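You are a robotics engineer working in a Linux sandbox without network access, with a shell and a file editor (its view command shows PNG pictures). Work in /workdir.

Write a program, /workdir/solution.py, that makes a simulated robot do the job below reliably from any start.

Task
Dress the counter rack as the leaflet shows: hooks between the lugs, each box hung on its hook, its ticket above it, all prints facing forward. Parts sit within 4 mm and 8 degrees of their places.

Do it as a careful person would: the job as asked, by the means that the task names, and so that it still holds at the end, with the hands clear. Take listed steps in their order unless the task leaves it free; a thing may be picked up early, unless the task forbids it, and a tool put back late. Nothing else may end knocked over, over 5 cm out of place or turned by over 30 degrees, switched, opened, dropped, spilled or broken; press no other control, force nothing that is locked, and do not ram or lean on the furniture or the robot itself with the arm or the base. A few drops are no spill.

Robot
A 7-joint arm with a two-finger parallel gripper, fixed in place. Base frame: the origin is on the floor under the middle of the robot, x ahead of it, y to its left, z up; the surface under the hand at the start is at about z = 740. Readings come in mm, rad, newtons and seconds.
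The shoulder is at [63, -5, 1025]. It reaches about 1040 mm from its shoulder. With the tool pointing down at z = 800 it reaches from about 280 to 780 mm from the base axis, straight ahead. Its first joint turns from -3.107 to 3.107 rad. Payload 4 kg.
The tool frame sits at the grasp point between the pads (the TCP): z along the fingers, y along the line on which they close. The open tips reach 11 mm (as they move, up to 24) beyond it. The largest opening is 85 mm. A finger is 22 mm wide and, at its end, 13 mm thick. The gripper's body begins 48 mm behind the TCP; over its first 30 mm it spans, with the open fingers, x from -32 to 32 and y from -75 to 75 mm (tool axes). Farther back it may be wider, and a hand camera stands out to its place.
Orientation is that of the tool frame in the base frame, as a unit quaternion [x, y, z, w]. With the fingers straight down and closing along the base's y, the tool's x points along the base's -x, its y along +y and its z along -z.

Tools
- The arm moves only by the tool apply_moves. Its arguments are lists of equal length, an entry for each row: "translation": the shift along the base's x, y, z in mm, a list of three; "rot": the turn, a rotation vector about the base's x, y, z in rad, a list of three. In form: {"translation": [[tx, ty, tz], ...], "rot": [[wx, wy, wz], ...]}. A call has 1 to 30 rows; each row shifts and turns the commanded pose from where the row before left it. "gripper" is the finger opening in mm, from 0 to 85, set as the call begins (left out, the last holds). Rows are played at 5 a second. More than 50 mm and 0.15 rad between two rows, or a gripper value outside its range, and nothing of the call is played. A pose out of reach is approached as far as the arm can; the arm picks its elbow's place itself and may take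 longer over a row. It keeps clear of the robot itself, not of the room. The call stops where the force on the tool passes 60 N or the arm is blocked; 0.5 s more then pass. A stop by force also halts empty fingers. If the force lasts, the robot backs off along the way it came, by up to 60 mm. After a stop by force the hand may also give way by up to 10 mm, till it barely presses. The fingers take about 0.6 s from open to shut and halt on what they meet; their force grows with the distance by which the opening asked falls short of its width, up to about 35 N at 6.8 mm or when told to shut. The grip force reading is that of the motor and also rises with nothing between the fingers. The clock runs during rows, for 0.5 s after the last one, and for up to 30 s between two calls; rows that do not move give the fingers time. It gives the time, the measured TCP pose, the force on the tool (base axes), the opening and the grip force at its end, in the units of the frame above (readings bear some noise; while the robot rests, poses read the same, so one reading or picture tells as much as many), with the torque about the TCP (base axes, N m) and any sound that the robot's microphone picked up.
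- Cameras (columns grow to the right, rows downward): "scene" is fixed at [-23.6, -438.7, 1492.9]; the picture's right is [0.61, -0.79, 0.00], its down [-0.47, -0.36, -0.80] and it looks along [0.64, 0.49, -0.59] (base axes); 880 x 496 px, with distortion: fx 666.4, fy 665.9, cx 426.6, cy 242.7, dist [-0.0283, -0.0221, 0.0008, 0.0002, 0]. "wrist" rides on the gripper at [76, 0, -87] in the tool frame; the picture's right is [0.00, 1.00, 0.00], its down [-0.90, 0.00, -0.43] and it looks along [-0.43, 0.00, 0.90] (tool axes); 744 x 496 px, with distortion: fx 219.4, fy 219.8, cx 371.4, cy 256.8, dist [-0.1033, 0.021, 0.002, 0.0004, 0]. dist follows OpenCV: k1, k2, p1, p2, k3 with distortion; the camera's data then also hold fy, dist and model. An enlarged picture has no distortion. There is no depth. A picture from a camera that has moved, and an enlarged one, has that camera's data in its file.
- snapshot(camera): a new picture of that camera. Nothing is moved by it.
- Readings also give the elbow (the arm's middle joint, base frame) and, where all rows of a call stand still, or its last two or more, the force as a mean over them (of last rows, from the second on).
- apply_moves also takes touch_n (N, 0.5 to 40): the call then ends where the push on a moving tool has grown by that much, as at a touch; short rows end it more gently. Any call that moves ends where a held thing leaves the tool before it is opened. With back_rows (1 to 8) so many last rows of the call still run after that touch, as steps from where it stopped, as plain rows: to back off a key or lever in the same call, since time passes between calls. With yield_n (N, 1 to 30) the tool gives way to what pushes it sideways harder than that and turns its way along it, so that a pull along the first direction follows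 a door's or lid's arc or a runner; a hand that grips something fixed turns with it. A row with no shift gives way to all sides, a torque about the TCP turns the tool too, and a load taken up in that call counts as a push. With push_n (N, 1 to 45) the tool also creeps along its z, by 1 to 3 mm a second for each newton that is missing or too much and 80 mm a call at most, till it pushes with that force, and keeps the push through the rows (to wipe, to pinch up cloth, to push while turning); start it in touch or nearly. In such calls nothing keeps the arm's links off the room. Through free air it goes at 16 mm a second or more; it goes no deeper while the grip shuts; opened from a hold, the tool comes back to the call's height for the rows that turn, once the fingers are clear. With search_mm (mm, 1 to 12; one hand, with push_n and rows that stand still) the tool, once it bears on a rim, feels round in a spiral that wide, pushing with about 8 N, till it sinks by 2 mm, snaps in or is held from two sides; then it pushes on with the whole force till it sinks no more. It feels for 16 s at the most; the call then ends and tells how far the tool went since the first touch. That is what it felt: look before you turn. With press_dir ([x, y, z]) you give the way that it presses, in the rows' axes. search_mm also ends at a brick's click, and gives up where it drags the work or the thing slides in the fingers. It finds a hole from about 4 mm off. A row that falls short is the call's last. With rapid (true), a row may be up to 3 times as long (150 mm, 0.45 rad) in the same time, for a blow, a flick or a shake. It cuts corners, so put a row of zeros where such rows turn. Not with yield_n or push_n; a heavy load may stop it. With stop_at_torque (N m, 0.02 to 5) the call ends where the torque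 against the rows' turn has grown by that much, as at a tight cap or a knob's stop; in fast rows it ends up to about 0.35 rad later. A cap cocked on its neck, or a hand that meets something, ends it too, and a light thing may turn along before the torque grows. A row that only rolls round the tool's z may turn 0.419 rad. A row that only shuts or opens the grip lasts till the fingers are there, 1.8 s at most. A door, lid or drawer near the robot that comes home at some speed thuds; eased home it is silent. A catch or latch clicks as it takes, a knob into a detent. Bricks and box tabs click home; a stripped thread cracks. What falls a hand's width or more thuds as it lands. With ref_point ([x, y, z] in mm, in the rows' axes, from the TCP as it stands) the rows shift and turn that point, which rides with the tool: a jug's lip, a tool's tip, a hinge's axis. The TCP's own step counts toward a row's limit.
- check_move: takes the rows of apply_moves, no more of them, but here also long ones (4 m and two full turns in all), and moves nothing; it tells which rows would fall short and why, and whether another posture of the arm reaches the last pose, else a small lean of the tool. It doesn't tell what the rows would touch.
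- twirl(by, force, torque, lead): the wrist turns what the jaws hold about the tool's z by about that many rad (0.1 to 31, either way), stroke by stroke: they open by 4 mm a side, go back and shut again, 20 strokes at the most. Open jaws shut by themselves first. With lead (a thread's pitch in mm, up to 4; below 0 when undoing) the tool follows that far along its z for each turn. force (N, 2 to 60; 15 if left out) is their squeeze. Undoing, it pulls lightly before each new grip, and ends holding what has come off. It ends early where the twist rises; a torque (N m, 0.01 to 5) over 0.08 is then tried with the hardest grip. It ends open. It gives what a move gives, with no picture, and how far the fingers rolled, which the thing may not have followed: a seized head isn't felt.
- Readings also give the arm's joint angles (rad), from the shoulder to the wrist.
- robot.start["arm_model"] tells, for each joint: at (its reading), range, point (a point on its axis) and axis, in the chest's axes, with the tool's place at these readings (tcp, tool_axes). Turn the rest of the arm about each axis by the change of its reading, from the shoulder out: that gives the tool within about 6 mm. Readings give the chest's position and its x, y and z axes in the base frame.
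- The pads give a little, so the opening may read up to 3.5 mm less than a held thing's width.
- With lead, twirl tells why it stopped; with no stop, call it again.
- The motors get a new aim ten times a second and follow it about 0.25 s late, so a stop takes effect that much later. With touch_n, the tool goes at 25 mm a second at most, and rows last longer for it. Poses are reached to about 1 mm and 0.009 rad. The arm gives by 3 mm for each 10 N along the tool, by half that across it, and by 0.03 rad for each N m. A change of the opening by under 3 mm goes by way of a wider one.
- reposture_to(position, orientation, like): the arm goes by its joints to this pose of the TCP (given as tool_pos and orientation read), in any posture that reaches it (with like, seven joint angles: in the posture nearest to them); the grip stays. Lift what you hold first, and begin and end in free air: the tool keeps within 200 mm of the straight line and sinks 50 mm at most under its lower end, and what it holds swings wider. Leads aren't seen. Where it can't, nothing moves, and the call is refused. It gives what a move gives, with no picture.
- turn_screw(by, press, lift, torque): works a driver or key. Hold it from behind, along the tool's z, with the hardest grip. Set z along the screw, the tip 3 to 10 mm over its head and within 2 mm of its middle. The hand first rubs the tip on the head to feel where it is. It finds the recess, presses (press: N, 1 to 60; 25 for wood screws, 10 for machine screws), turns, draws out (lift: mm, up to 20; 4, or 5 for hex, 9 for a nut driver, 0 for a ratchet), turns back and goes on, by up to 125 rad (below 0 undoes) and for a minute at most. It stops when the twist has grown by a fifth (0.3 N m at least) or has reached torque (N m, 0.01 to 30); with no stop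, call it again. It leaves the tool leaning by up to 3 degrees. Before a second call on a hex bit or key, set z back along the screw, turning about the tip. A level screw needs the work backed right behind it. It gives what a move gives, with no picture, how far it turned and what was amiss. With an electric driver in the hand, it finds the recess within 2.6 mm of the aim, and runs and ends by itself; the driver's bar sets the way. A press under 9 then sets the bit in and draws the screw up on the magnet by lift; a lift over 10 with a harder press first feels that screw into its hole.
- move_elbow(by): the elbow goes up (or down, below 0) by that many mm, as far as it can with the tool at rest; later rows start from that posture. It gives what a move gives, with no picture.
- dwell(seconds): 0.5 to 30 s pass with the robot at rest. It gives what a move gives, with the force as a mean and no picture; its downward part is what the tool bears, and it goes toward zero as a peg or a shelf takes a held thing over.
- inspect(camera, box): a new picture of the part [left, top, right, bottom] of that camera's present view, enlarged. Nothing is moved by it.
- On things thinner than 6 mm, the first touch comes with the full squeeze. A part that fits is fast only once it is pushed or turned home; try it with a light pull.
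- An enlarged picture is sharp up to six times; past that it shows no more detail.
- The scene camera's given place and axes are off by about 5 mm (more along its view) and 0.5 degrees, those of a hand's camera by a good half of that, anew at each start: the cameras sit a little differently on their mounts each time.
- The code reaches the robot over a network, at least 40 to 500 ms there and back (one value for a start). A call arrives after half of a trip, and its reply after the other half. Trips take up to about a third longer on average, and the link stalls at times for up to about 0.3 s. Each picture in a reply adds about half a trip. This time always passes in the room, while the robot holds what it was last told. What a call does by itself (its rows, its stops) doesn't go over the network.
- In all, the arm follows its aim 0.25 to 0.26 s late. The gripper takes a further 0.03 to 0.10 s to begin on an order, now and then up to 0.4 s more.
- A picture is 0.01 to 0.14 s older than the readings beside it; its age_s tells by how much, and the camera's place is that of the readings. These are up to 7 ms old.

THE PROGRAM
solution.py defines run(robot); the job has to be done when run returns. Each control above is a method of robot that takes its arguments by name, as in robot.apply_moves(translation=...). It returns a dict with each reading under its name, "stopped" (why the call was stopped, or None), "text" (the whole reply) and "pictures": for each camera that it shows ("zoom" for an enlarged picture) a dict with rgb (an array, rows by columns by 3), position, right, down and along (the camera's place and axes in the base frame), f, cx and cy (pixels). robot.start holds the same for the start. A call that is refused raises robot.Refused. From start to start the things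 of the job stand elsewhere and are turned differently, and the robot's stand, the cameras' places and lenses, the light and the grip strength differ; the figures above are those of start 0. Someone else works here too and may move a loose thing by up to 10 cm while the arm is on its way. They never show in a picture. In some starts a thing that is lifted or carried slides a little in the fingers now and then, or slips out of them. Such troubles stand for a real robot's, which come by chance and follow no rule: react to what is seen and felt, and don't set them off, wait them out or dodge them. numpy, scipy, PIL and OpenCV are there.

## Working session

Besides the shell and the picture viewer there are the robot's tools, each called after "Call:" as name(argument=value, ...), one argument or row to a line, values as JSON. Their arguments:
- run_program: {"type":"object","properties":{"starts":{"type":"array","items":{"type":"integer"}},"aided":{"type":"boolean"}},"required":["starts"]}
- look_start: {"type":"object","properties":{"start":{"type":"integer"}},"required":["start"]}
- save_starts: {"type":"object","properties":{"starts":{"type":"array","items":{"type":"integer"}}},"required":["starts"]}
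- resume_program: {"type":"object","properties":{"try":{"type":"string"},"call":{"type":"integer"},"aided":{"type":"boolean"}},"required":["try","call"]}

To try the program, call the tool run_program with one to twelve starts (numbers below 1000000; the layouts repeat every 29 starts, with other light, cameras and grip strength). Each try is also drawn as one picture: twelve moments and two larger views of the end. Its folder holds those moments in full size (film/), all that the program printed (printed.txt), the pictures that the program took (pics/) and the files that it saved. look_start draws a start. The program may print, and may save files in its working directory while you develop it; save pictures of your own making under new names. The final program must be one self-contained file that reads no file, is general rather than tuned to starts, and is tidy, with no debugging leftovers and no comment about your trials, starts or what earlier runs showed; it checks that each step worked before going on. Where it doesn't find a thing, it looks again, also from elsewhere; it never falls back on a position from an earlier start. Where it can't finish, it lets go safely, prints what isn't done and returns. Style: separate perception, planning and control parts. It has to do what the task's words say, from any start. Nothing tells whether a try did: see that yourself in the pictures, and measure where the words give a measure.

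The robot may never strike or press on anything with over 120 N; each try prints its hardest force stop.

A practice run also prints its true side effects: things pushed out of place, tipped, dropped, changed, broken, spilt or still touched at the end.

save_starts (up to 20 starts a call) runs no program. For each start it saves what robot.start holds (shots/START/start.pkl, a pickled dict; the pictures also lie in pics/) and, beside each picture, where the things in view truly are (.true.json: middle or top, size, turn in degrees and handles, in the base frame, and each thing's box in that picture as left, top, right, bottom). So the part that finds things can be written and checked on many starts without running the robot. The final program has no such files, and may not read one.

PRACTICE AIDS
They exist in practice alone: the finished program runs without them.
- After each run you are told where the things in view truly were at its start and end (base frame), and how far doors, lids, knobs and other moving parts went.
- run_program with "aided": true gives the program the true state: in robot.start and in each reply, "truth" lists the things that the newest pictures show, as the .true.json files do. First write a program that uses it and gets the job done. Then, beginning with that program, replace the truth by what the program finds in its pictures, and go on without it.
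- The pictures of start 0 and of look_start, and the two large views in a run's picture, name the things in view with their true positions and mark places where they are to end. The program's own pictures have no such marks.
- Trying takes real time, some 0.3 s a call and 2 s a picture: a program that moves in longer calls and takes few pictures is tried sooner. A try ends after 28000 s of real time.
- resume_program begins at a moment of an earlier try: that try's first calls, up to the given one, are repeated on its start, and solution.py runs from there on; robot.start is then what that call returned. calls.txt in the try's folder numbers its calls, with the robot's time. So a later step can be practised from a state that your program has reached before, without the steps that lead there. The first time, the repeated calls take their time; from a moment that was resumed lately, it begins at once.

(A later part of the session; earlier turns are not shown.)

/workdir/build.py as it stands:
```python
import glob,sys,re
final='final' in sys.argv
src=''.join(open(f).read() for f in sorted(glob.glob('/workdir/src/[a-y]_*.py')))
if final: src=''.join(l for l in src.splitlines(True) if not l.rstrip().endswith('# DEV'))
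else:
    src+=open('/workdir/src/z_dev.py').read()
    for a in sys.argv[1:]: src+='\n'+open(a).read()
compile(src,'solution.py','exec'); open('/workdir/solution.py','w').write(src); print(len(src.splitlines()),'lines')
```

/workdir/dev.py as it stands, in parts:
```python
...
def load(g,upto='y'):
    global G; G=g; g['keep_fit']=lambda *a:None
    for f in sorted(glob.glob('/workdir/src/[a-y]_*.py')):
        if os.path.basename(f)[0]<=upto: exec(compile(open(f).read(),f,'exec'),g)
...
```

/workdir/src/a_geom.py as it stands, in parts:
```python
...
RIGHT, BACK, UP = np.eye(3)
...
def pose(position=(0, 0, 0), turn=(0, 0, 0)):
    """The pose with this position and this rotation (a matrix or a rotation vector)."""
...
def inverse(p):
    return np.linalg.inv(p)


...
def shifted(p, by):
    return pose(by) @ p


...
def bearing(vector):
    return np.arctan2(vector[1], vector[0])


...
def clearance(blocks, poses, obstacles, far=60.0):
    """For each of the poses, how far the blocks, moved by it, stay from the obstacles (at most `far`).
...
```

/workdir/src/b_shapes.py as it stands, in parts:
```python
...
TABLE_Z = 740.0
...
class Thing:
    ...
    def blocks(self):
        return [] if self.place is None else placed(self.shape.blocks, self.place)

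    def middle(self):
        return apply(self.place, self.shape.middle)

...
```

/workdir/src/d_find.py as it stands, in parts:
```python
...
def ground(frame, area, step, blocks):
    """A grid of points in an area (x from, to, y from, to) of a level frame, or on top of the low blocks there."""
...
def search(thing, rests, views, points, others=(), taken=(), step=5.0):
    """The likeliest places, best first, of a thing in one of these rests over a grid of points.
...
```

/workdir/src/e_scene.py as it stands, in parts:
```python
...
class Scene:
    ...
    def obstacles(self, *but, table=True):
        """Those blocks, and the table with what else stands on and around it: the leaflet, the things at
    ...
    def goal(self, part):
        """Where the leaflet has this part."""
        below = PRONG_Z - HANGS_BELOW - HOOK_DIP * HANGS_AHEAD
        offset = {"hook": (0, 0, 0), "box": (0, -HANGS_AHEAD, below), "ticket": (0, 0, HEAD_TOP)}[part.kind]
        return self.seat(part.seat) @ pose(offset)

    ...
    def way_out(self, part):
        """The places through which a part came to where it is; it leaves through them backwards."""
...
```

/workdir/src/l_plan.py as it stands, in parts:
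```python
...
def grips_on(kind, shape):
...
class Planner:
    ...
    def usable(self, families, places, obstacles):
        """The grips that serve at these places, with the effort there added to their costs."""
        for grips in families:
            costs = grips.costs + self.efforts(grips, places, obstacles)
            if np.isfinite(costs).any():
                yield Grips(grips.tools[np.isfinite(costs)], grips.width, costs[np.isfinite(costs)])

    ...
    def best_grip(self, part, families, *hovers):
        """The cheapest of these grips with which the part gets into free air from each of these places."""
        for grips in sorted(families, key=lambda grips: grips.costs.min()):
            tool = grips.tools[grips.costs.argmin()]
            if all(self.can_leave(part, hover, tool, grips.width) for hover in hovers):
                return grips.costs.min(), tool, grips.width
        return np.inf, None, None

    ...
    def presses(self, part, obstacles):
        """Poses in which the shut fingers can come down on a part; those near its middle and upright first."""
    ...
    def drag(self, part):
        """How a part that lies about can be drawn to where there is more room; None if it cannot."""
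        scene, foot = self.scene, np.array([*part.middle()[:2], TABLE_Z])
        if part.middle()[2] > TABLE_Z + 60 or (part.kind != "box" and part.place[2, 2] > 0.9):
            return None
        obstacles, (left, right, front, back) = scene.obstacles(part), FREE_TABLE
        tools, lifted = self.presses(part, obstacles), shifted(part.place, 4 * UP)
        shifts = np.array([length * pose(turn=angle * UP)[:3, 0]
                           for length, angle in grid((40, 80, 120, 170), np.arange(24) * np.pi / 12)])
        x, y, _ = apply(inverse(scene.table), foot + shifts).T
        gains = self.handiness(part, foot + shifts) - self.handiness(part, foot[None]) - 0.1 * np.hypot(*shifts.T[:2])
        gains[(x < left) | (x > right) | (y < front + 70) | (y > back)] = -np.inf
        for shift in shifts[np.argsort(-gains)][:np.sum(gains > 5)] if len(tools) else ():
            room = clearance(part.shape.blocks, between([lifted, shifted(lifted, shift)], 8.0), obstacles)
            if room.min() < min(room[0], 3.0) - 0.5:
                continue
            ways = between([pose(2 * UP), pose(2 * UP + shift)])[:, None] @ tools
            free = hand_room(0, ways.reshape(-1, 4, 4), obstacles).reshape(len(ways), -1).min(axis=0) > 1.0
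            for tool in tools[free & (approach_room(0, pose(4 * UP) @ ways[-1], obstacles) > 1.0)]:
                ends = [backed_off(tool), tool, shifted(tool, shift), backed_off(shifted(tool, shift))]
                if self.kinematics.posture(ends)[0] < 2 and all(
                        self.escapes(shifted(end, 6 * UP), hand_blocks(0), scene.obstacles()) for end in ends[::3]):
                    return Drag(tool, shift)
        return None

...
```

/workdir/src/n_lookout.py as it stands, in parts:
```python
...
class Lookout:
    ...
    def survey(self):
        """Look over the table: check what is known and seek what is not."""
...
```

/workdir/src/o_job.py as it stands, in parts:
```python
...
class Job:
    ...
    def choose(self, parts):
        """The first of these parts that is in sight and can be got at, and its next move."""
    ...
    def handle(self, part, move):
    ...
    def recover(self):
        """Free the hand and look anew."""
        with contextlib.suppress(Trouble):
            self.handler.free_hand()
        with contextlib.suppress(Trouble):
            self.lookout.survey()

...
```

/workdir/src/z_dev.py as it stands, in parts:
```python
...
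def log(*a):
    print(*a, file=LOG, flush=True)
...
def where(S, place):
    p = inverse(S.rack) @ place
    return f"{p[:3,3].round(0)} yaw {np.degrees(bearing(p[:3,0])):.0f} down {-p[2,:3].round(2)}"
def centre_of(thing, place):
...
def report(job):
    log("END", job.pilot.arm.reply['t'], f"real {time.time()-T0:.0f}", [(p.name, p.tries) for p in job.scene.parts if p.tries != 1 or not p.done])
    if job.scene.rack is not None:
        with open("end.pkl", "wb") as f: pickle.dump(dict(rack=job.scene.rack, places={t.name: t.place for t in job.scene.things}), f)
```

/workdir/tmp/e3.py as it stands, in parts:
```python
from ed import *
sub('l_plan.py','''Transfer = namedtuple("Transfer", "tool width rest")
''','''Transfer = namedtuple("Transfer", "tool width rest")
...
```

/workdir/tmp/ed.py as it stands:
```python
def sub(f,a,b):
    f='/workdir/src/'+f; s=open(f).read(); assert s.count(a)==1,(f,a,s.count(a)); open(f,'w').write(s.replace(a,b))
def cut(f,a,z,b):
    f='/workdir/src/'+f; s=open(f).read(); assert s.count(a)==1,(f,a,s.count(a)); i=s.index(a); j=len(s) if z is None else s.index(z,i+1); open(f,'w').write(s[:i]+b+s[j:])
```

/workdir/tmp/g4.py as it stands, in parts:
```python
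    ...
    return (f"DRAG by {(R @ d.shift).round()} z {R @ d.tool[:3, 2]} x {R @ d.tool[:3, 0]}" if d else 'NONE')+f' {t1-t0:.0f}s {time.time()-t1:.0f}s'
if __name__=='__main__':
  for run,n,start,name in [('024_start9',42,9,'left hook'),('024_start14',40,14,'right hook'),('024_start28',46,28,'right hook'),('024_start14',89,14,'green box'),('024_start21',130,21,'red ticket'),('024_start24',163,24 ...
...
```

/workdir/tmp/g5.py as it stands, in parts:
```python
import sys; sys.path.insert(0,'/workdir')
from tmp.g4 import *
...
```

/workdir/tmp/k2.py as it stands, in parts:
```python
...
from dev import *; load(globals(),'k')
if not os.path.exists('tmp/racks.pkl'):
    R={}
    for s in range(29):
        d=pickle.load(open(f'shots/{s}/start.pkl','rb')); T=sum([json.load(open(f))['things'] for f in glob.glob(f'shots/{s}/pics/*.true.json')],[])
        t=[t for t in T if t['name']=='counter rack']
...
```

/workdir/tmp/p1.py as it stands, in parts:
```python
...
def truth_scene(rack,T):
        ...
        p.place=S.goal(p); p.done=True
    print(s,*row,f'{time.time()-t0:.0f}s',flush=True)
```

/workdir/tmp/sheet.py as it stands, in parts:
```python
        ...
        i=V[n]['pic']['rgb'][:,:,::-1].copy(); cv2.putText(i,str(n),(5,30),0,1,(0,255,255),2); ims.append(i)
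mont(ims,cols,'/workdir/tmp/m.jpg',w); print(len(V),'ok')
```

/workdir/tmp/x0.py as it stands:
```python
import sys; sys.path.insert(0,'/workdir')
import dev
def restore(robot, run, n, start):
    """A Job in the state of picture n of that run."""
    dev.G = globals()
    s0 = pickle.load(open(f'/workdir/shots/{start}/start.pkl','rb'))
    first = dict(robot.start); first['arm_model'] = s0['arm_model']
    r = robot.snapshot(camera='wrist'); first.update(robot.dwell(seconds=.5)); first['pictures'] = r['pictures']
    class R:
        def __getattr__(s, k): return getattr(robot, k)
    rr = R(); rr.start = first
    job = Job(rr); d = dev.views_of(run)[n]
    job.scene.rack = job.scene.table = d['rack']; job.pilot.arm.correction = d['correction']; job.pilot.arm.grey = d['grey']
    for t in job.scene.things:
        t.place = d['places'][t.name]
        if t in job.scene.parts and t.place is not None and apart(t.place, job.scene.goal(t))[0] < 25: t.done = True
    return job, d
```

```bash
cd /workdir && cat > tmp/b1.py <<'E'
# how often a fallen part can be neither gripped nor dragged
import sys; sys.path.insert(0,'/workdir')
from tmp.p1 import *
import tmp.p1 as p1
R=pickle.load(open('tmp/racks.pkl','rb'))
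def where(S, place):
    p = inverse(S.rack) @ place
    return f"{p[:3,3].round(0)} yaw {np.degrees(bearing(p[:3,0])):.0f} down {-p[2,:3].round(2)}"
def case(kind,seed):
    rng=np.random.default_rng(seed); s=int(rng.integers(29))
    T=sum([json.load(open(f))['things'] for f in glob.glob(f'shots/{s}/pics/*.true.json')],[])
    S=truth_scene(R[s],T); P=Planner(K,S); k='hook box ticket'.split().index(kind)
    group=S.parts[3*k:3*k+3]; order=rng.permutation(3); n=rng.integers(3)
    for p in S.parts[:3*k]+[group[i] for i in order[:n]]: p.place=S.goal(p); p.done=True
    part=group[order[n]]; part.place=None; others=S.obstacles(part,table=False)
    while True:
        xy=(rng.uniform(-230,230),rng.uniform(-160,70))
        pt=ground(S.rack,(xy[0],xy[0],xy[1],xy[1]),1.0,S.blocks(part))[0,0]
        place=pose(pt,rng.uniform(0,6.28)*UP)@part.halfway[rng.integers(2 if kind=='ticket' else len(part.halfway))]
        if clearance(part.shape.blocks,shifted(place,1*UP)[None],others)[0]>0: break
    part.place=place
    return s,S,P,part
if __name__=='__main__':
  for kind in sys.argv[1].split(','):
    res=[]; t0=time.time()
    for seed in range(int(sys.argv[2])):
        s,S,P,part=case(kind,seed); obs=S.obstacles(part); wo=S.way_out(part)
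        if np.isfinite(P.best_grip(part,P.usable(grips_on(kind,part.shape),wo,obs),wo[0])[0]): res.append('g')
        elif P.drag(part): res.append('d')
        else: res.append('-'); print('  ',seed,'layout',s,where(S,part.place),sum(p.done for p in S.parts),len(P.presses(part,obs)),flush=True)
    print(kind,{k:res.count(k) for k in 'gd-'},f'{time.time()-t0:.0f}s')
E
(python3 tmp/b1.py hook 100 > tmp/b1a.txt 2>&1 & python3 tmp/b1.py box,ticket 60 > tmp/b1b.txt 2>&1; wait); cat tmp/b1a.txt tmp/b1b.txt
```

```text
   4 layout 21 [-192.  -21.   35.] yaw -135 down [-0.  -0.1 -1. ] 2 32
   8 layout 20 [-84.  13.  16.] yaw -2 down [-0.  1. -0.] 2 3
   9 layout 12 [47. 20. 43.] yaw 33 down [-0.  -0.1 -1. ] 0 5
   10 layout 22 [79. 37. 16.] yaw -117 down [-0.  1. -0.] 0 0
   12 layout 17 [-119.  -62.   16.] yaw -107 down [-0.  1. -0.] 2 1
   13 layout 25 [  52. -159.   35.] yaw 57 down [-0.  -0.1 -1. ] 2 120
   14 layout 4 [100.  32.  16.] yaw 51 down [-0.  1. -0.] 1 2
   20 layout 25 [ 18. -62.  16.] yaw 116 down [-0.  1. -0.] 2 0
   21 layout 8 [ 105. -138.   14.] yaw -82 down [-1.  -0.1  0. ] 1 35
   22 layout 22 [-197.   -8.    7.] yaw -105 down [-0.  1. -0.] 0 0
   23 layout 1 [-179.  -18.    7.] yaw -7 down [-0.  1. -0.] 0 1
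   30 layout 3 [42. 12. 16.] yaw -3 down [-0.  1. -0.] 1 0
   34 layout 1 [176.  46.  35.] yaw -127 down [-0.  -0.1 -1. ] 2 20
   36 layout 11 [-44.  -3.  43.] yaw -86 down [-0.  -0.1 -1. ] 1 2
   37 layout 4 [-197.    2.   35.] yaw -65 down [-0.  -0.1 -1. ] 1 70
   41 layout 19 [-173.   22.    7.] yaw -9 down [-0.  1. -0.] 2 0
   42 layout 2 [166.   9.  14.] yaw -5 down [-1.  -0.1  0. ] 1 1
   43 layout 14 [-220.   33.   35.] yaw -58 down [-0.  -0.1 -1. ] 0 62
   47 layout 2 [108.  26.  16.] yaw -116 down [-0.  1. -0.] 1 0
   48 layout 3 [ 7. -0. 43.] yaw -80 down [-0.  -0.1 -1. ] 1 5
   50 layout 22 [30. 62. 14.] yaw -100 down [ 1.  -0.1  0. ] 2 10
   54 layout 9 [-151.   25.   16.] yaw -176 down [-0.  1. -0.] 1 1
   55 layout 27 [94. 57. 35.] yaw 160 down [-0.  -0.1 -1. ] 2 19
   61 layout 12 [80.  3. 43.] yaw -69 down [-0.  -0.1 -1. ] 2 2
   62 layout 12 [ 5. 41. 43.] yaw 72 down [-0.  -0.1 -1. ] 2 8
   66 layout 27 [-21.  36.  22.] yaw 88 down [-1.  -0.1  0. ] 2 2
   68 layout 14 [80. -7. 22.] yaw -3 down [-1.  -0.1  0. ] 2 4
   75 layout 19 [67. -5. 22.] yaw 105 down [ 1.  -0.1  0. ] 0 1
   84 layout 18 [119.  36.  22.] yaw -149 down [ 1.  -0.1  0. ] 2 3
   88 layout 14 [94. -5. 22.] yaw -116 down [-1.  -0.1  0. ] 2 0
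   91 layout 21 [-11. -35.  43.] yaw 165 down [-0.  -0.1 -1. ] 2 3
   94 layout 1 [33. 52. 16.] yaw 156 down [-0.  1. -0.] 0 0
hook {'g': 40, 'd': 28, '-': 32} 212s
   0 layout 24 [41. 38. 34.] yaw -74 down [-1. -0. -0.] 3 0
   8 layout 20 [-82.  52.  19.] yaw -2 down [-0.  1. -0.] 5 9
   9 layout 12 [47. 19. 88.] yaw 33 down [-0. -0. -1.] 3 0
   14 layout 4 [62. 63. 19.] yaw 51 down [-0.  1. -0.] 4 13
   30 layout 3 [45. 60. 19.] yaw -3 down [-0.  1. -0.] 4 1
   32 layout 25 [-38. -10.  17.] yaw 80 down [-0. -1. -0.] 4 3
   36 layout 11 [-44.  -3.  88.] yaw -86 down [-0. -0. -1.] 4 0
   41 layout 19 [12.  9. 19.] yaw 167 down [-0. -1. -0.] 5 0
   42 layout 2 [120.  21.  70.] yaw 91 down [-0. -0. -1.] 4 1
   46 layout 14 [56. 58. 33.] yaw -86 down [-1. -0. -0.] 4 2
   47 layout 2 [115. -20.  34.] yaw -64 down [ 1. -0. -0.] 4 1
box {'g': 32, 'd': 17, '-': 11} 189s
   0 layout 24 [66. 13. 10.] yaw -74 down [-0. -1. -0.] 6 2
   8 layout 20 [-84.   3.  10.] yaw -2 down [-0.  1. -0.] 8 2
   9 layout 12 [38. 34. 10.] yaw 33 down [-0. -1. -0.] 6 2
   14 layout 4 [107.  26.  10.] yaw 51 down [-0.  1. -0.] 7 11
   30 layout 3 [42.  2. 10.] yaw -3 down [-0.  1. -0.] 7 2
   32 layout 25 [-64.  -5.  10.] yaw 80 down [-0.  1. -0.] 7 0
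   36 layout 11 [-26.  -2.  10.] yaw -86 down [-0. -1. -0.] 7 2
   41 layout 19 [ 9. -4. 10.] yaw 167 down [-0.  1. -0.] 8 0
   46 layout 14 [41. 17. 10.] yaw -86 down [-0.  1. -0.] 7 2
   47 layout 2 [99. 30. 10.] yaw -116 down [-0.  1. -0.] 7 3
   48 layout 3 [24.  3. 10.] yaw -80 down [-0. -1. -0.] 7 2
   49 layout 1 [-32. -13.  10.] yaw -78 down [-0. -1. -0.] 7 0
ticket {'g': 26, 'd': 22, '-': 12} 343s
```

```bash
cd /workdir && head -5 runs/024_start14/calls.txt | cut -c1-200; cat > tmp/callof.py <<'E'
# the call number at which picture n of a run was taken
import sys,re
run,n=sys.argv[1],int(sys.argv[2])
L=[l for l in open(f'/workdir/runs/{run}/calls.txt')]
pics=[l for l in L if re.search(r'inspect|snapshot',l) and 'scene' not in l]
print(run,n,pics[n-1][:110])
E
python3 tmp/callof.py 024_start14 40; python3 tmp/callof.py 024_start14 89; python3 tmp/callof.py 024_start24 163; python3 tmp/callof.py 024_start21 130; python3 tmp/callof.py 024_start9 42; for r in runs/02[0-4]_*; do grep -B1 "^      LOST" $r/log.txt | grep -v DROP | grep -c LOST | tr '\n' ' '; grep -c "^DROP" $r/log.txt | tr '\n' ' '; echo $r; done | awk '$1!=$2'
```

```text
1 0.2 s snapshot
2 6.9 s reposture_to
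3 9.0 s reposture_to
4 10.1 s dwell
5 10.2 s inspect
024_start14 40 193 446.5 s inspect

024_start14 89 404 898.4 s inspect

024_start24 163 838 1919.5 s inspect

024_start21 130 647 1411.2 s inspect

024_start9 42 205 496.2 s inspect

1 0 runs/022_start27
2 3 runs/023_start21
5 3 runs/023_start6
2 3 runs/024_start17
2 3 runs/024_start21
7 3 runs/024_start24
```

```bash
cd /workdir && cat > tmp/x6.py <<'E'
CASES={446:('024_start14',40,14,'right hook'),898:('024_start14',89,14,'green box'),1919:('024_start24',163,24,'green ticket'),1411:('024_start21',130,21,'red ticket'),496:('024_start9',42,9,'left hook')}
def run(robot):
    t=robot.start['t']; run_,n,start,name=CASES[min(CASES,key=lambda k:abs(k-t))]
    job,d=restore(robot,run_,n,start); part=[p for p in job.scene.parts if p.name==name][0]
    while not part.done and part.tries<8:
        try:
            _,move=job.choose([part]); job.handle(part,move)
            if part.place is None: job.lookout.survey()
        except Trouble as trouble:
            log('TROUBLE',trouble); job.recover()
    report(job)
E
python3 - <<'E'
import sys; sys.path.insert(0,'/workdir/tmp')
from ed import *
sub('l_plan.py','''        if part.middle()[2] > TABLE_Z + 60 or (part.kind != "box" and part.place[2, 2] > 0.9):
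''','''        if part.middle()[2] > TABLE_Z + 60 or (part.kind == "ticket" and part.place[2, 2] > 0.9):
''')
E
python3 build.py tmp/x0.py tmp/x6.py
```

```text
2070 lines
```

Call:
resume_program(
  try="024_start14",
  call=193,
  aided=true,
)

```text
start 14: the program ran to its end; ended at 907 s after 174 calls; force stops 0; side effects: none; picture: runs/025_start14/film.png
truly, at the start (base frame, mm): display hook middle [587.0, 422.0, 787.0], turned -108.0 degrees; crayon box middle [479.0, -82.0, 797.0], turned -87.0 degrees; hook ticket middle [676.0, -137.0, 770.0], turned -84.0 degrees; display hook middle [570.0, 371.0, 787.0], turned -108.0 degrees; chalk box middle [512.0, 143.0, 793.0], turned -96.0 degrees; hook ticket middle [710.0, -134.0, 770.0], turned -84.0 degrees; display hook middle [553.0, 320.0, 787.0], turned -108.0 degrees; paper clip box middle [582.0, -110.0, 784.0], turned -69.0 degrees; hook ticket middle [638.0, -142.0, 770.0], turned -84.0 degrees; pen carton middle [465.0, -395.0, 748.0], turned -6.0 degrees; ticket holder middle [675.0, -137.0, 749.0], turned -84.0 degrees
truly, at the end (base frame, mm): display hook middle [659.0, 96.0, 916.0], turned -90.0 degrees; crayon box middle [479.0, -82.0, 797.0], turned -87.0 degrees; hook ticket middle [676.0, -137.0, 770.0], turned -84.0 degrees; display hook middle [659.0, 6.0, 916.0], turned -89.0 degrees; chalk box middle [512.0, 143.0, 793.0], turned -96.0 degrees; hook ticket middle [710.0, -134.0, 770.0], turned -84.0 degrees; display hook middle [659.0, 186.0, 916.0], turned -90.0 degrees; paper clip box middle [582.0, -110.0, 784.0], turned -69.0 degrees; hook ticket middle [638.0, -142.0, 770.0], turned -84.0 degrees; counter rack middle [668.0, 95.0,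 835.0], turned -90.0 degrees; ticket holder middle [675.0, -137.0, 749.0], turned -84.0 degrees; hook holder middle [588.0, 365.0, 768.0], turned -109.0 degrees
```

Call:
resume_program(
  try="024_start24",
  call=838,
  aided=true,
)

```text
start 24: the program ran to its end; ended at 2830 s after 334 calls; force stops 0; side effects: hung box blue on the floor; picture: runs/026_start24/film.png
truly, at the start (base frame, mm): display hook middle [479.0, 427.0, 787.0], turned -83.0 degrees; crayon box middle [462.0, -50.0, 797.0], turned -97.0 degrees; hook ticket middle [588.0, -78.0, 770.0], turned -77.0 degrees; display hook middle [485.0, 373.0, 787.0], turned -83.0 degrees; chalk box middle [537.0, 112.0, 793.0], turned 115.0 degrees; hook ticket middle [621.0, -70.0, 770.0], turned -77.0 degrees; display hook middle [492.0, 320.0, 787.0], turned -83.0 degrees; paper clip box middle [474.0, 58.0, 784.0], turned -81.0 degrees; hook ticket middle [551.0, -87.0, 770.0], turned -77.0 degrees
truly, at the end (base frame, mm): display hook middle [705.0, 52.0, 787.0], turned -90.0 degrees; crayon box middle [547.0, 235.0, 752.0], turned -91.0 degrees; hook ticket middle [506.0, 61.0, 741.0], turned 57.0 degrees; display hook middle [659.0, 236.0, 915.0], turned -90.0 degrees; chalk box middle [492.0, 155.0, 751.0], turned -118.0 degrees; hook ticket middle [489.0, 156.0, 763.0], turned -1.0 degrees; display hook middle [659.0, 145.0, 915.0], turned -90.0 degrees; paper clip box middle [297.0, 10.0, 11.0], turned 22.0 degrees; hook ticket middle [619.0, 41.0, 749.0], turned -9.0 degrees; ticket holder middle [587.0, -80.0, 749.0], turned -77.0 degrees; pen carton middle [465.0, -345.0, 748.0], turned -6.0 degrees; counter rack middle [668.0, 145.0, 835.0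], turned -90.0 degrees
```

```bash
cd /workdir && head -24 runs/026_start24/log.txt | cut -c1-230; grep "^PART\|^TROUBLE\|^NO GRIP" runs/026_start24/log.txt | cut -c1-200; grep "^PART\|^TROUBLE\|^NO GRIP" runs/025_start14/log.txt | cut -c1-200; grep -m1 -A14 "^PART" runs/025_start14/log.txt | cut -c1-200
```

```text
PART green ticket [  5. -43.  10.] yaw 67 down [0. 1. 0.] DRAG by [ -44. -164.    0.] z [ 0.32  0.78 -0.54] x [0.21 0.5  0.84]
      grip t=1916.8 at [ 137.6 -190.2  217. ] miss [0. 0. 0.] 0.000 F [-0.1  0.2  0.4] gap 0.1 0 
      move t=1918.4 at [ 137.3 -191.2  263.8] miss [-1.   0.3  1.8] 0.000 F [ 0.  -0.2  0.2] gap 0.1  
      swing t=1921.7 at [ 73.4 -71.5 234.3] miss [-0.5 -0.1  0.1] 0.002 F [ 1.  -1.   0.6] gap 0.1 [-0.2   0.35 -0.28  2.03 -1.11  0.1   1.46] off 0.04 
      swing t=1924.7 at [ -3.9 -47.3 221.7] miss [-0.3  0.5  0.2] 0.004 F [-1.  -0.2 -0.1] gap 0.1 [ 0.1   0.5  -0.45  1.98 -1.33 -0.59  1.12] off 0.02 
      swing t=1927.7 at [ -54.3 -117.7  226.5] miss [-0.4  0.4 -0.3] 0.003 F [0.4 0.4 0.4] gap 0.1 [ 0.38  0.65 -0.65  1.95 -1.53 -1.28  0.76] off 0.05 
      move t=1930.1 at [ -54.1 -118.8   76.3] miss [-1.5  0.2 -0.5] 0.003 F [-0.3  0.3 -0.2] gap 0.1  
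      picture 1 f=1296 real 1291
    fit green ticket pics [1] score -0.12 sup 0.04 moved [ 0.2  0.  -0.5] [ 0.   0.3 -0. ] TRUE err [-108.4   33.     0.5] tilt 90/90
TROUBLE the green ticket is not as it was seen before
      move t=1934.6 at [ -56.3 -115.7  181.5] miss [3.1 2.6 0. ] 0.003 F [-0.2  0.1  0.2] gap 0.1  
      swing t=1937.7 at [-246.7 -109.5  289.4] miss [ 0.2  0.1 -0.2] 0.007 F [-0.4  0.5 -0.4] gap 0.1 [ 0.49  0.47 -0.38  1.97 -0.87 -0.56  0.19] off 0.02 
      swing t=1940.8 at [-240.8 -219.   313.3] miss [ 0.  -0.3  0. ] 0.003 F [-0.6  0.1  1.2] gap 0.1 [ 0.56  0.19 -0.16  1.98 -0.35  0.16 -0.2 ] off 0.08 
      swing t=1943.9 at [  -1.6 -276.5  327.3] miss [ 0.5 -0.5  0.3] 0.003 F [ 0.5  0.9 -0.3] gap 0.1 [ 0.53 -0.08 -0.04  1.97  0.31  0.89 -0.73] off 0.05 
      grip t=1946.1 at [  -1.5 -276.8  327.1] miss [0. 0. 0.] 0.000 F [-1.  -0.2  0.1] gap 85.4 85 
      swing t=1948.8 at [-142.2 -236.7  328.1] miss [-0.3 -0.9 -0.1] 0.003 F [ 0.4  0.1 -0.5] gap 85.4 [ 0.78  0.21 -0.05  1.64  0.38  1.02 -0.98] off 0.03 
      swing t=1950.8 at [-301.8 -253.9  298.4] miss [-0.8 -0.3  0.1] 0.003 F [0.3 1.2 0.3] gap 85.4 [ 1.05  0.5  -0.03  1.31  0.45  1.14 -1.23] off 0.03 
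      picture 2 f=476 real 1306
      swing t=1955.6 at [-152.2 -253.1  298.2] miss [ 0.  -0.1 -0.2] 0.003 F [0.1 0.7 0.3] gap 85.4 [ 0.87  0.22 -0.01  1.74  0.43  0.93 -1.1 ] off 0.01 
      picture 3 f=476 real 1310
      swing t=1959.6 at [  -2.4 -253.3  298.6] miss [-0.1  0.1  0.2] 0.004 F [ 1.2  0.2 -1.3] gap 85.4 [ 0.62 -0.01  0.09  2.    0.32  0.78 -0.72] off 0.09 
      picture 4 f=476 real 1313
      swing t=1964.7 at [ 147.9 -253.   297.5] miss [ 0.2 -0.2 -0.9] 0.003 F [ 0.   0.  -0.6] gap 85.4 [-0.01 -0.11  0.01  2.09 -0.02  0.7   0.04] off 0.01 
      picture 5 f=476 real 1317
PART green ticket [  5. -43.  10.] yaw 67 down [0. 1. 0.] DRAG by [ -44. -164.    0.] z [ 0.32  0.78 -0.54] x [0.21 0.5  0.84]
TROUBLE the green ticket is not as it was seen before
PART green ticket [303.   1.  -0.] yaw -39 down [0.03 1.   0.01] DRAG by [-40.  69.   0.] z [ 0.    0.25 -0.97] x [0.   0.97 0.25]
PART green ticket [266.  64.   1.] yaw -41 down [0. 1. 0.] x+101+ tip [-0.  -1.2 25.9] 
TROUBLE no free route
PART green ticket [  -3. -200.   21.] yaw 88 down [-0.03  1.    0.08] x+56+ tip [ 0.   7.5 15. ] 
TROUBLE the green ticket is not as it was seen before
PART green ticket [  -2. -200.   23.] yaw 90 down [-0.    1.    0.02] x+56+ tip [ 0.   7.5 15. ] 
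TROUBLE something is in the way of the green ticket
PART green ticket [  -2. -201.   24.] yaw 89 down [0.   1.   0.02] x+56+ tip [ 0.   7.5 15. ] 
TROUBLE something is in the way of the green ticket
PART green ticket [  -1. -202.   24.] yaw 90 down [0. 1. 0.] x+56+ tip [ 0.   7.5 15. ] 
TROUBLE something is in the way of the green ticket
PART green ticket [  -0. -202.   24.] yaw 89 down [-0.    1.    0.01] x+56+ tip [ 0.   7.5 15. ] 
TROUBLE something is in the way of the green ticket
PART right hook [150. -20.  20.] yaw -48 down [ 1.    0.01 -0.02] DRAG by [ -31. -116.    0.] z [ 0.59  0.6  -0.54] x [0.38 0.38 0.84]
PART right hook [147. -40.  20.] yaw -45 down [ 1.    0.01 -0.02] y+68+ tip [0. 0. 0.] REST [-141. -199.   35.] yaw 45 down [-0.  -0.1 -1. ]
TROUBLE the right hook is not as it was seen before
PART right hook [-178. -163.    6.] yaw 48 down [ 0.01  1.   -0.02] x+79+ tip [0.  2.4 5. ] REST [-132. -200.    7.] yaw 90 down [-0.  1. -0.]
PART right hook [-133. -200.    7.] yaw 90 down [ 0.    1.   -0.01] x+56+ tip [-0.  -1.7  9.6] 
PART right hook [150. -20.  20.] yaw -48 down [ 1.    0.01 -0.02] DRAG by [ -31. -116.    0.] z [ 0.59  0.6  -0.54] x [0.38 0.38 0.84]
      grip t=452.5 at [-300.7 -249.4  300.5] miss [0. 0. 0.] 0.000 F [ 0.5  1.2 -0.3] gap 0.3 0 
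      move t=453.7 at [-300.  -250.2  346.1] miss [-0.8 -0.7  0.6] 0.000 F [ 0.   0.1 -0.9] gap 0.3  
      swing t=456.8 at [-446.3 -205.9  308.5] miss [ 0.6 -0.1 -0.5] 0.004 F [-1.1 -0.1 -0.5] gap 0.3 [ 0.64  0.48 -0.26  1.55 -0.22  0.35 -0.5 ] off 0.01 
      swing t=460.1 at [-286.1   -8.9  312.8] miss [ 0.2 -0.2 -0.7] 0.003 F [-0.2 -0.1  0.6] gap 0.3 [ 0.28  0.59 -0.5   1.74 -0.85 -0.48  0.13] off 0.02 
      swing t=463.1 at [106.7 -74.2 219.4] miss [-0.1 -0.4  0.4] 0.003 F [-0.1  0.7  0.2] gap 0.3 [ 0.    0.66 -0.62  1.94 -1.51 -1.26  0.75] off 0.08 
      move t=465.3 at [106.2 -74.4  98. ] miss [-0.3  0.1 -1. ] 0.007 F [-0.4 -1.   0.2] gap 0.3  
      picture 1 f=792 real 377
    fit right hook pics [1] score 0.69 sup 0.99 moved [-0.5 -0.6  1.1] [2.  1.7 0.4] TRUE err [-0.7 -1.5 -0.4] tilt 91/90
      move t=470.8 at [147.7 -32.5  60. ] miss [-0.1  0.2 -1.2] 0.001 F [-0.7  1.   0.2] gap 0.3 {'touch_n': 4.0} 
      move t=472.5 at [146.9 -32.3  56. ] miss [0.1 1.  8.8] 0.004 F [ 0.  -0.8  0.7] gap 0.3 {'touch_n': 3.0} stopped in row 6: the force on the tool changed by as much as was asked; the commanded po
      move t=479.1 at [ 117.8 -146.9   22.1] miss [  1.4  -1.7 -33.9] 0.003 F [ 2.6 -1.6  4.3] gap 0.3 {'push_n': 5.0, 'press_dir': [-0.0, -0.0, -1.0]} 
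      move t=481.7 at [  75.3 -191.5   94.9] miss [-2.7  0.7 -3.8] 0.009 F [-0.9  0.3 -0.4] gap 0.3  
      move t=483.0 at [  75.8 -192.6  170.7] miss [-1.1 -0.5  0.8] 0.002 F [-0.3 -0.3  0.9] gap 0.3  
      swing t=486.1 at [-135.7 -106.5  244. ] miss [0.  0.5 0.2] 0.005 F [-0.2  0.  -0.1] gap 0.3 [ 0.29  0.41 -0.41  2.16 -0.99 -0.63  0.06] off 0.03 
```

View /workdir/runs/026_start24/film.png

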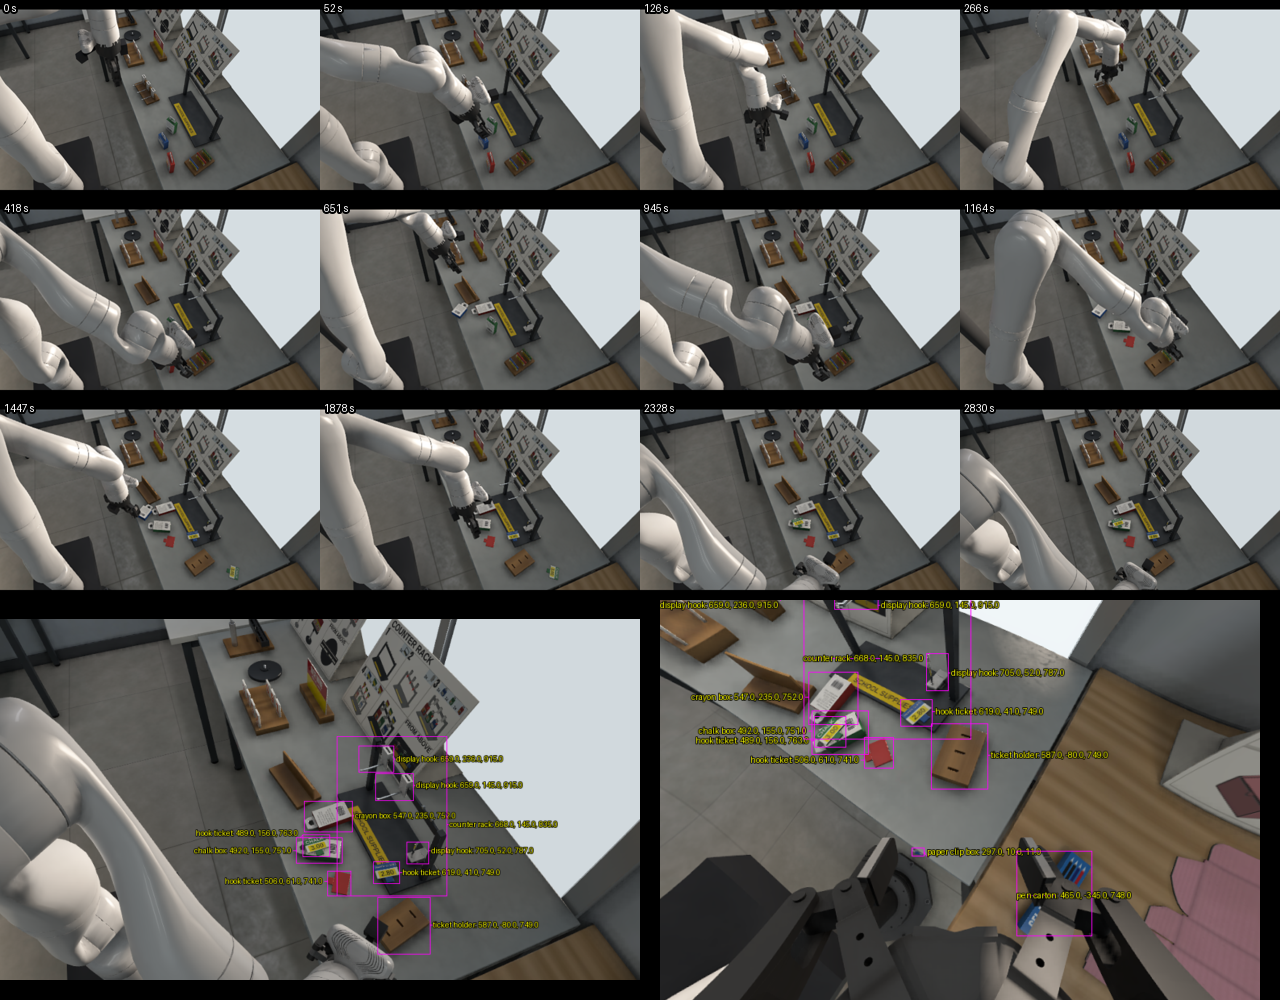

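```bash
cd /workdir; ls; wc -l src/*; cat build.py; ls runs | tail -30
```

```text
__pycache__
build.py
dev.py
exp1.py
exp2.py
geo.py
lay.py
lib0.py
meas1.py
meas2.py
meas3.py
meas4.py
meas5.py
meas6.py
meas7.py
meas8.py
mont.py
old
oldshape.py
pics
runs
shots
solution.py
src
src_014
src_023
start0
tmp
   151 src/a_geom.py
   238 src/b_shapes.py
   277 src/c_fit.py
   143 src/d_find.py
    94 src/e_scene.py
    94 src/k_arm.py
   274 src/l_plan.py
   157 src/m_control.py
   262 src/n_lookout.py
   286 src/o_job.py
    64 src/z_dev.py
  2040 total
import glob,sys,re
final='final' in sys.argv
src=''.join(open(f).read() for f in sorted(glob.glob('/workdir/src/[a-y]_*.py')))
if final: src=''.join(l for l in src.splitlines(True) if not l.rstrip().endswith('# DEV'))
else:
    src+=open('/workdir/src/z_dev.py').read()
    for a in sys.argv[1:]: src+='\n'+open(a).read()
compile(src,'solution.py','exec'); open('/workdir/solution.py','w').write(src); print(len(src.splitlines()),'lines')
013_start10
013_start11
013_start9
014_start2
015_start2
016_start2
017_start2
018_start2
019_start2
020_start0
020_start5
021_start2
022_start1
022_start12
022_start13
022_start27
022_start3
022_start8
023_start0
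023_start21
023_start6
023_start9
024_start14
024_start17
024_start21
024_start24
024_start28
024_start9
025_start14
026_start24
```

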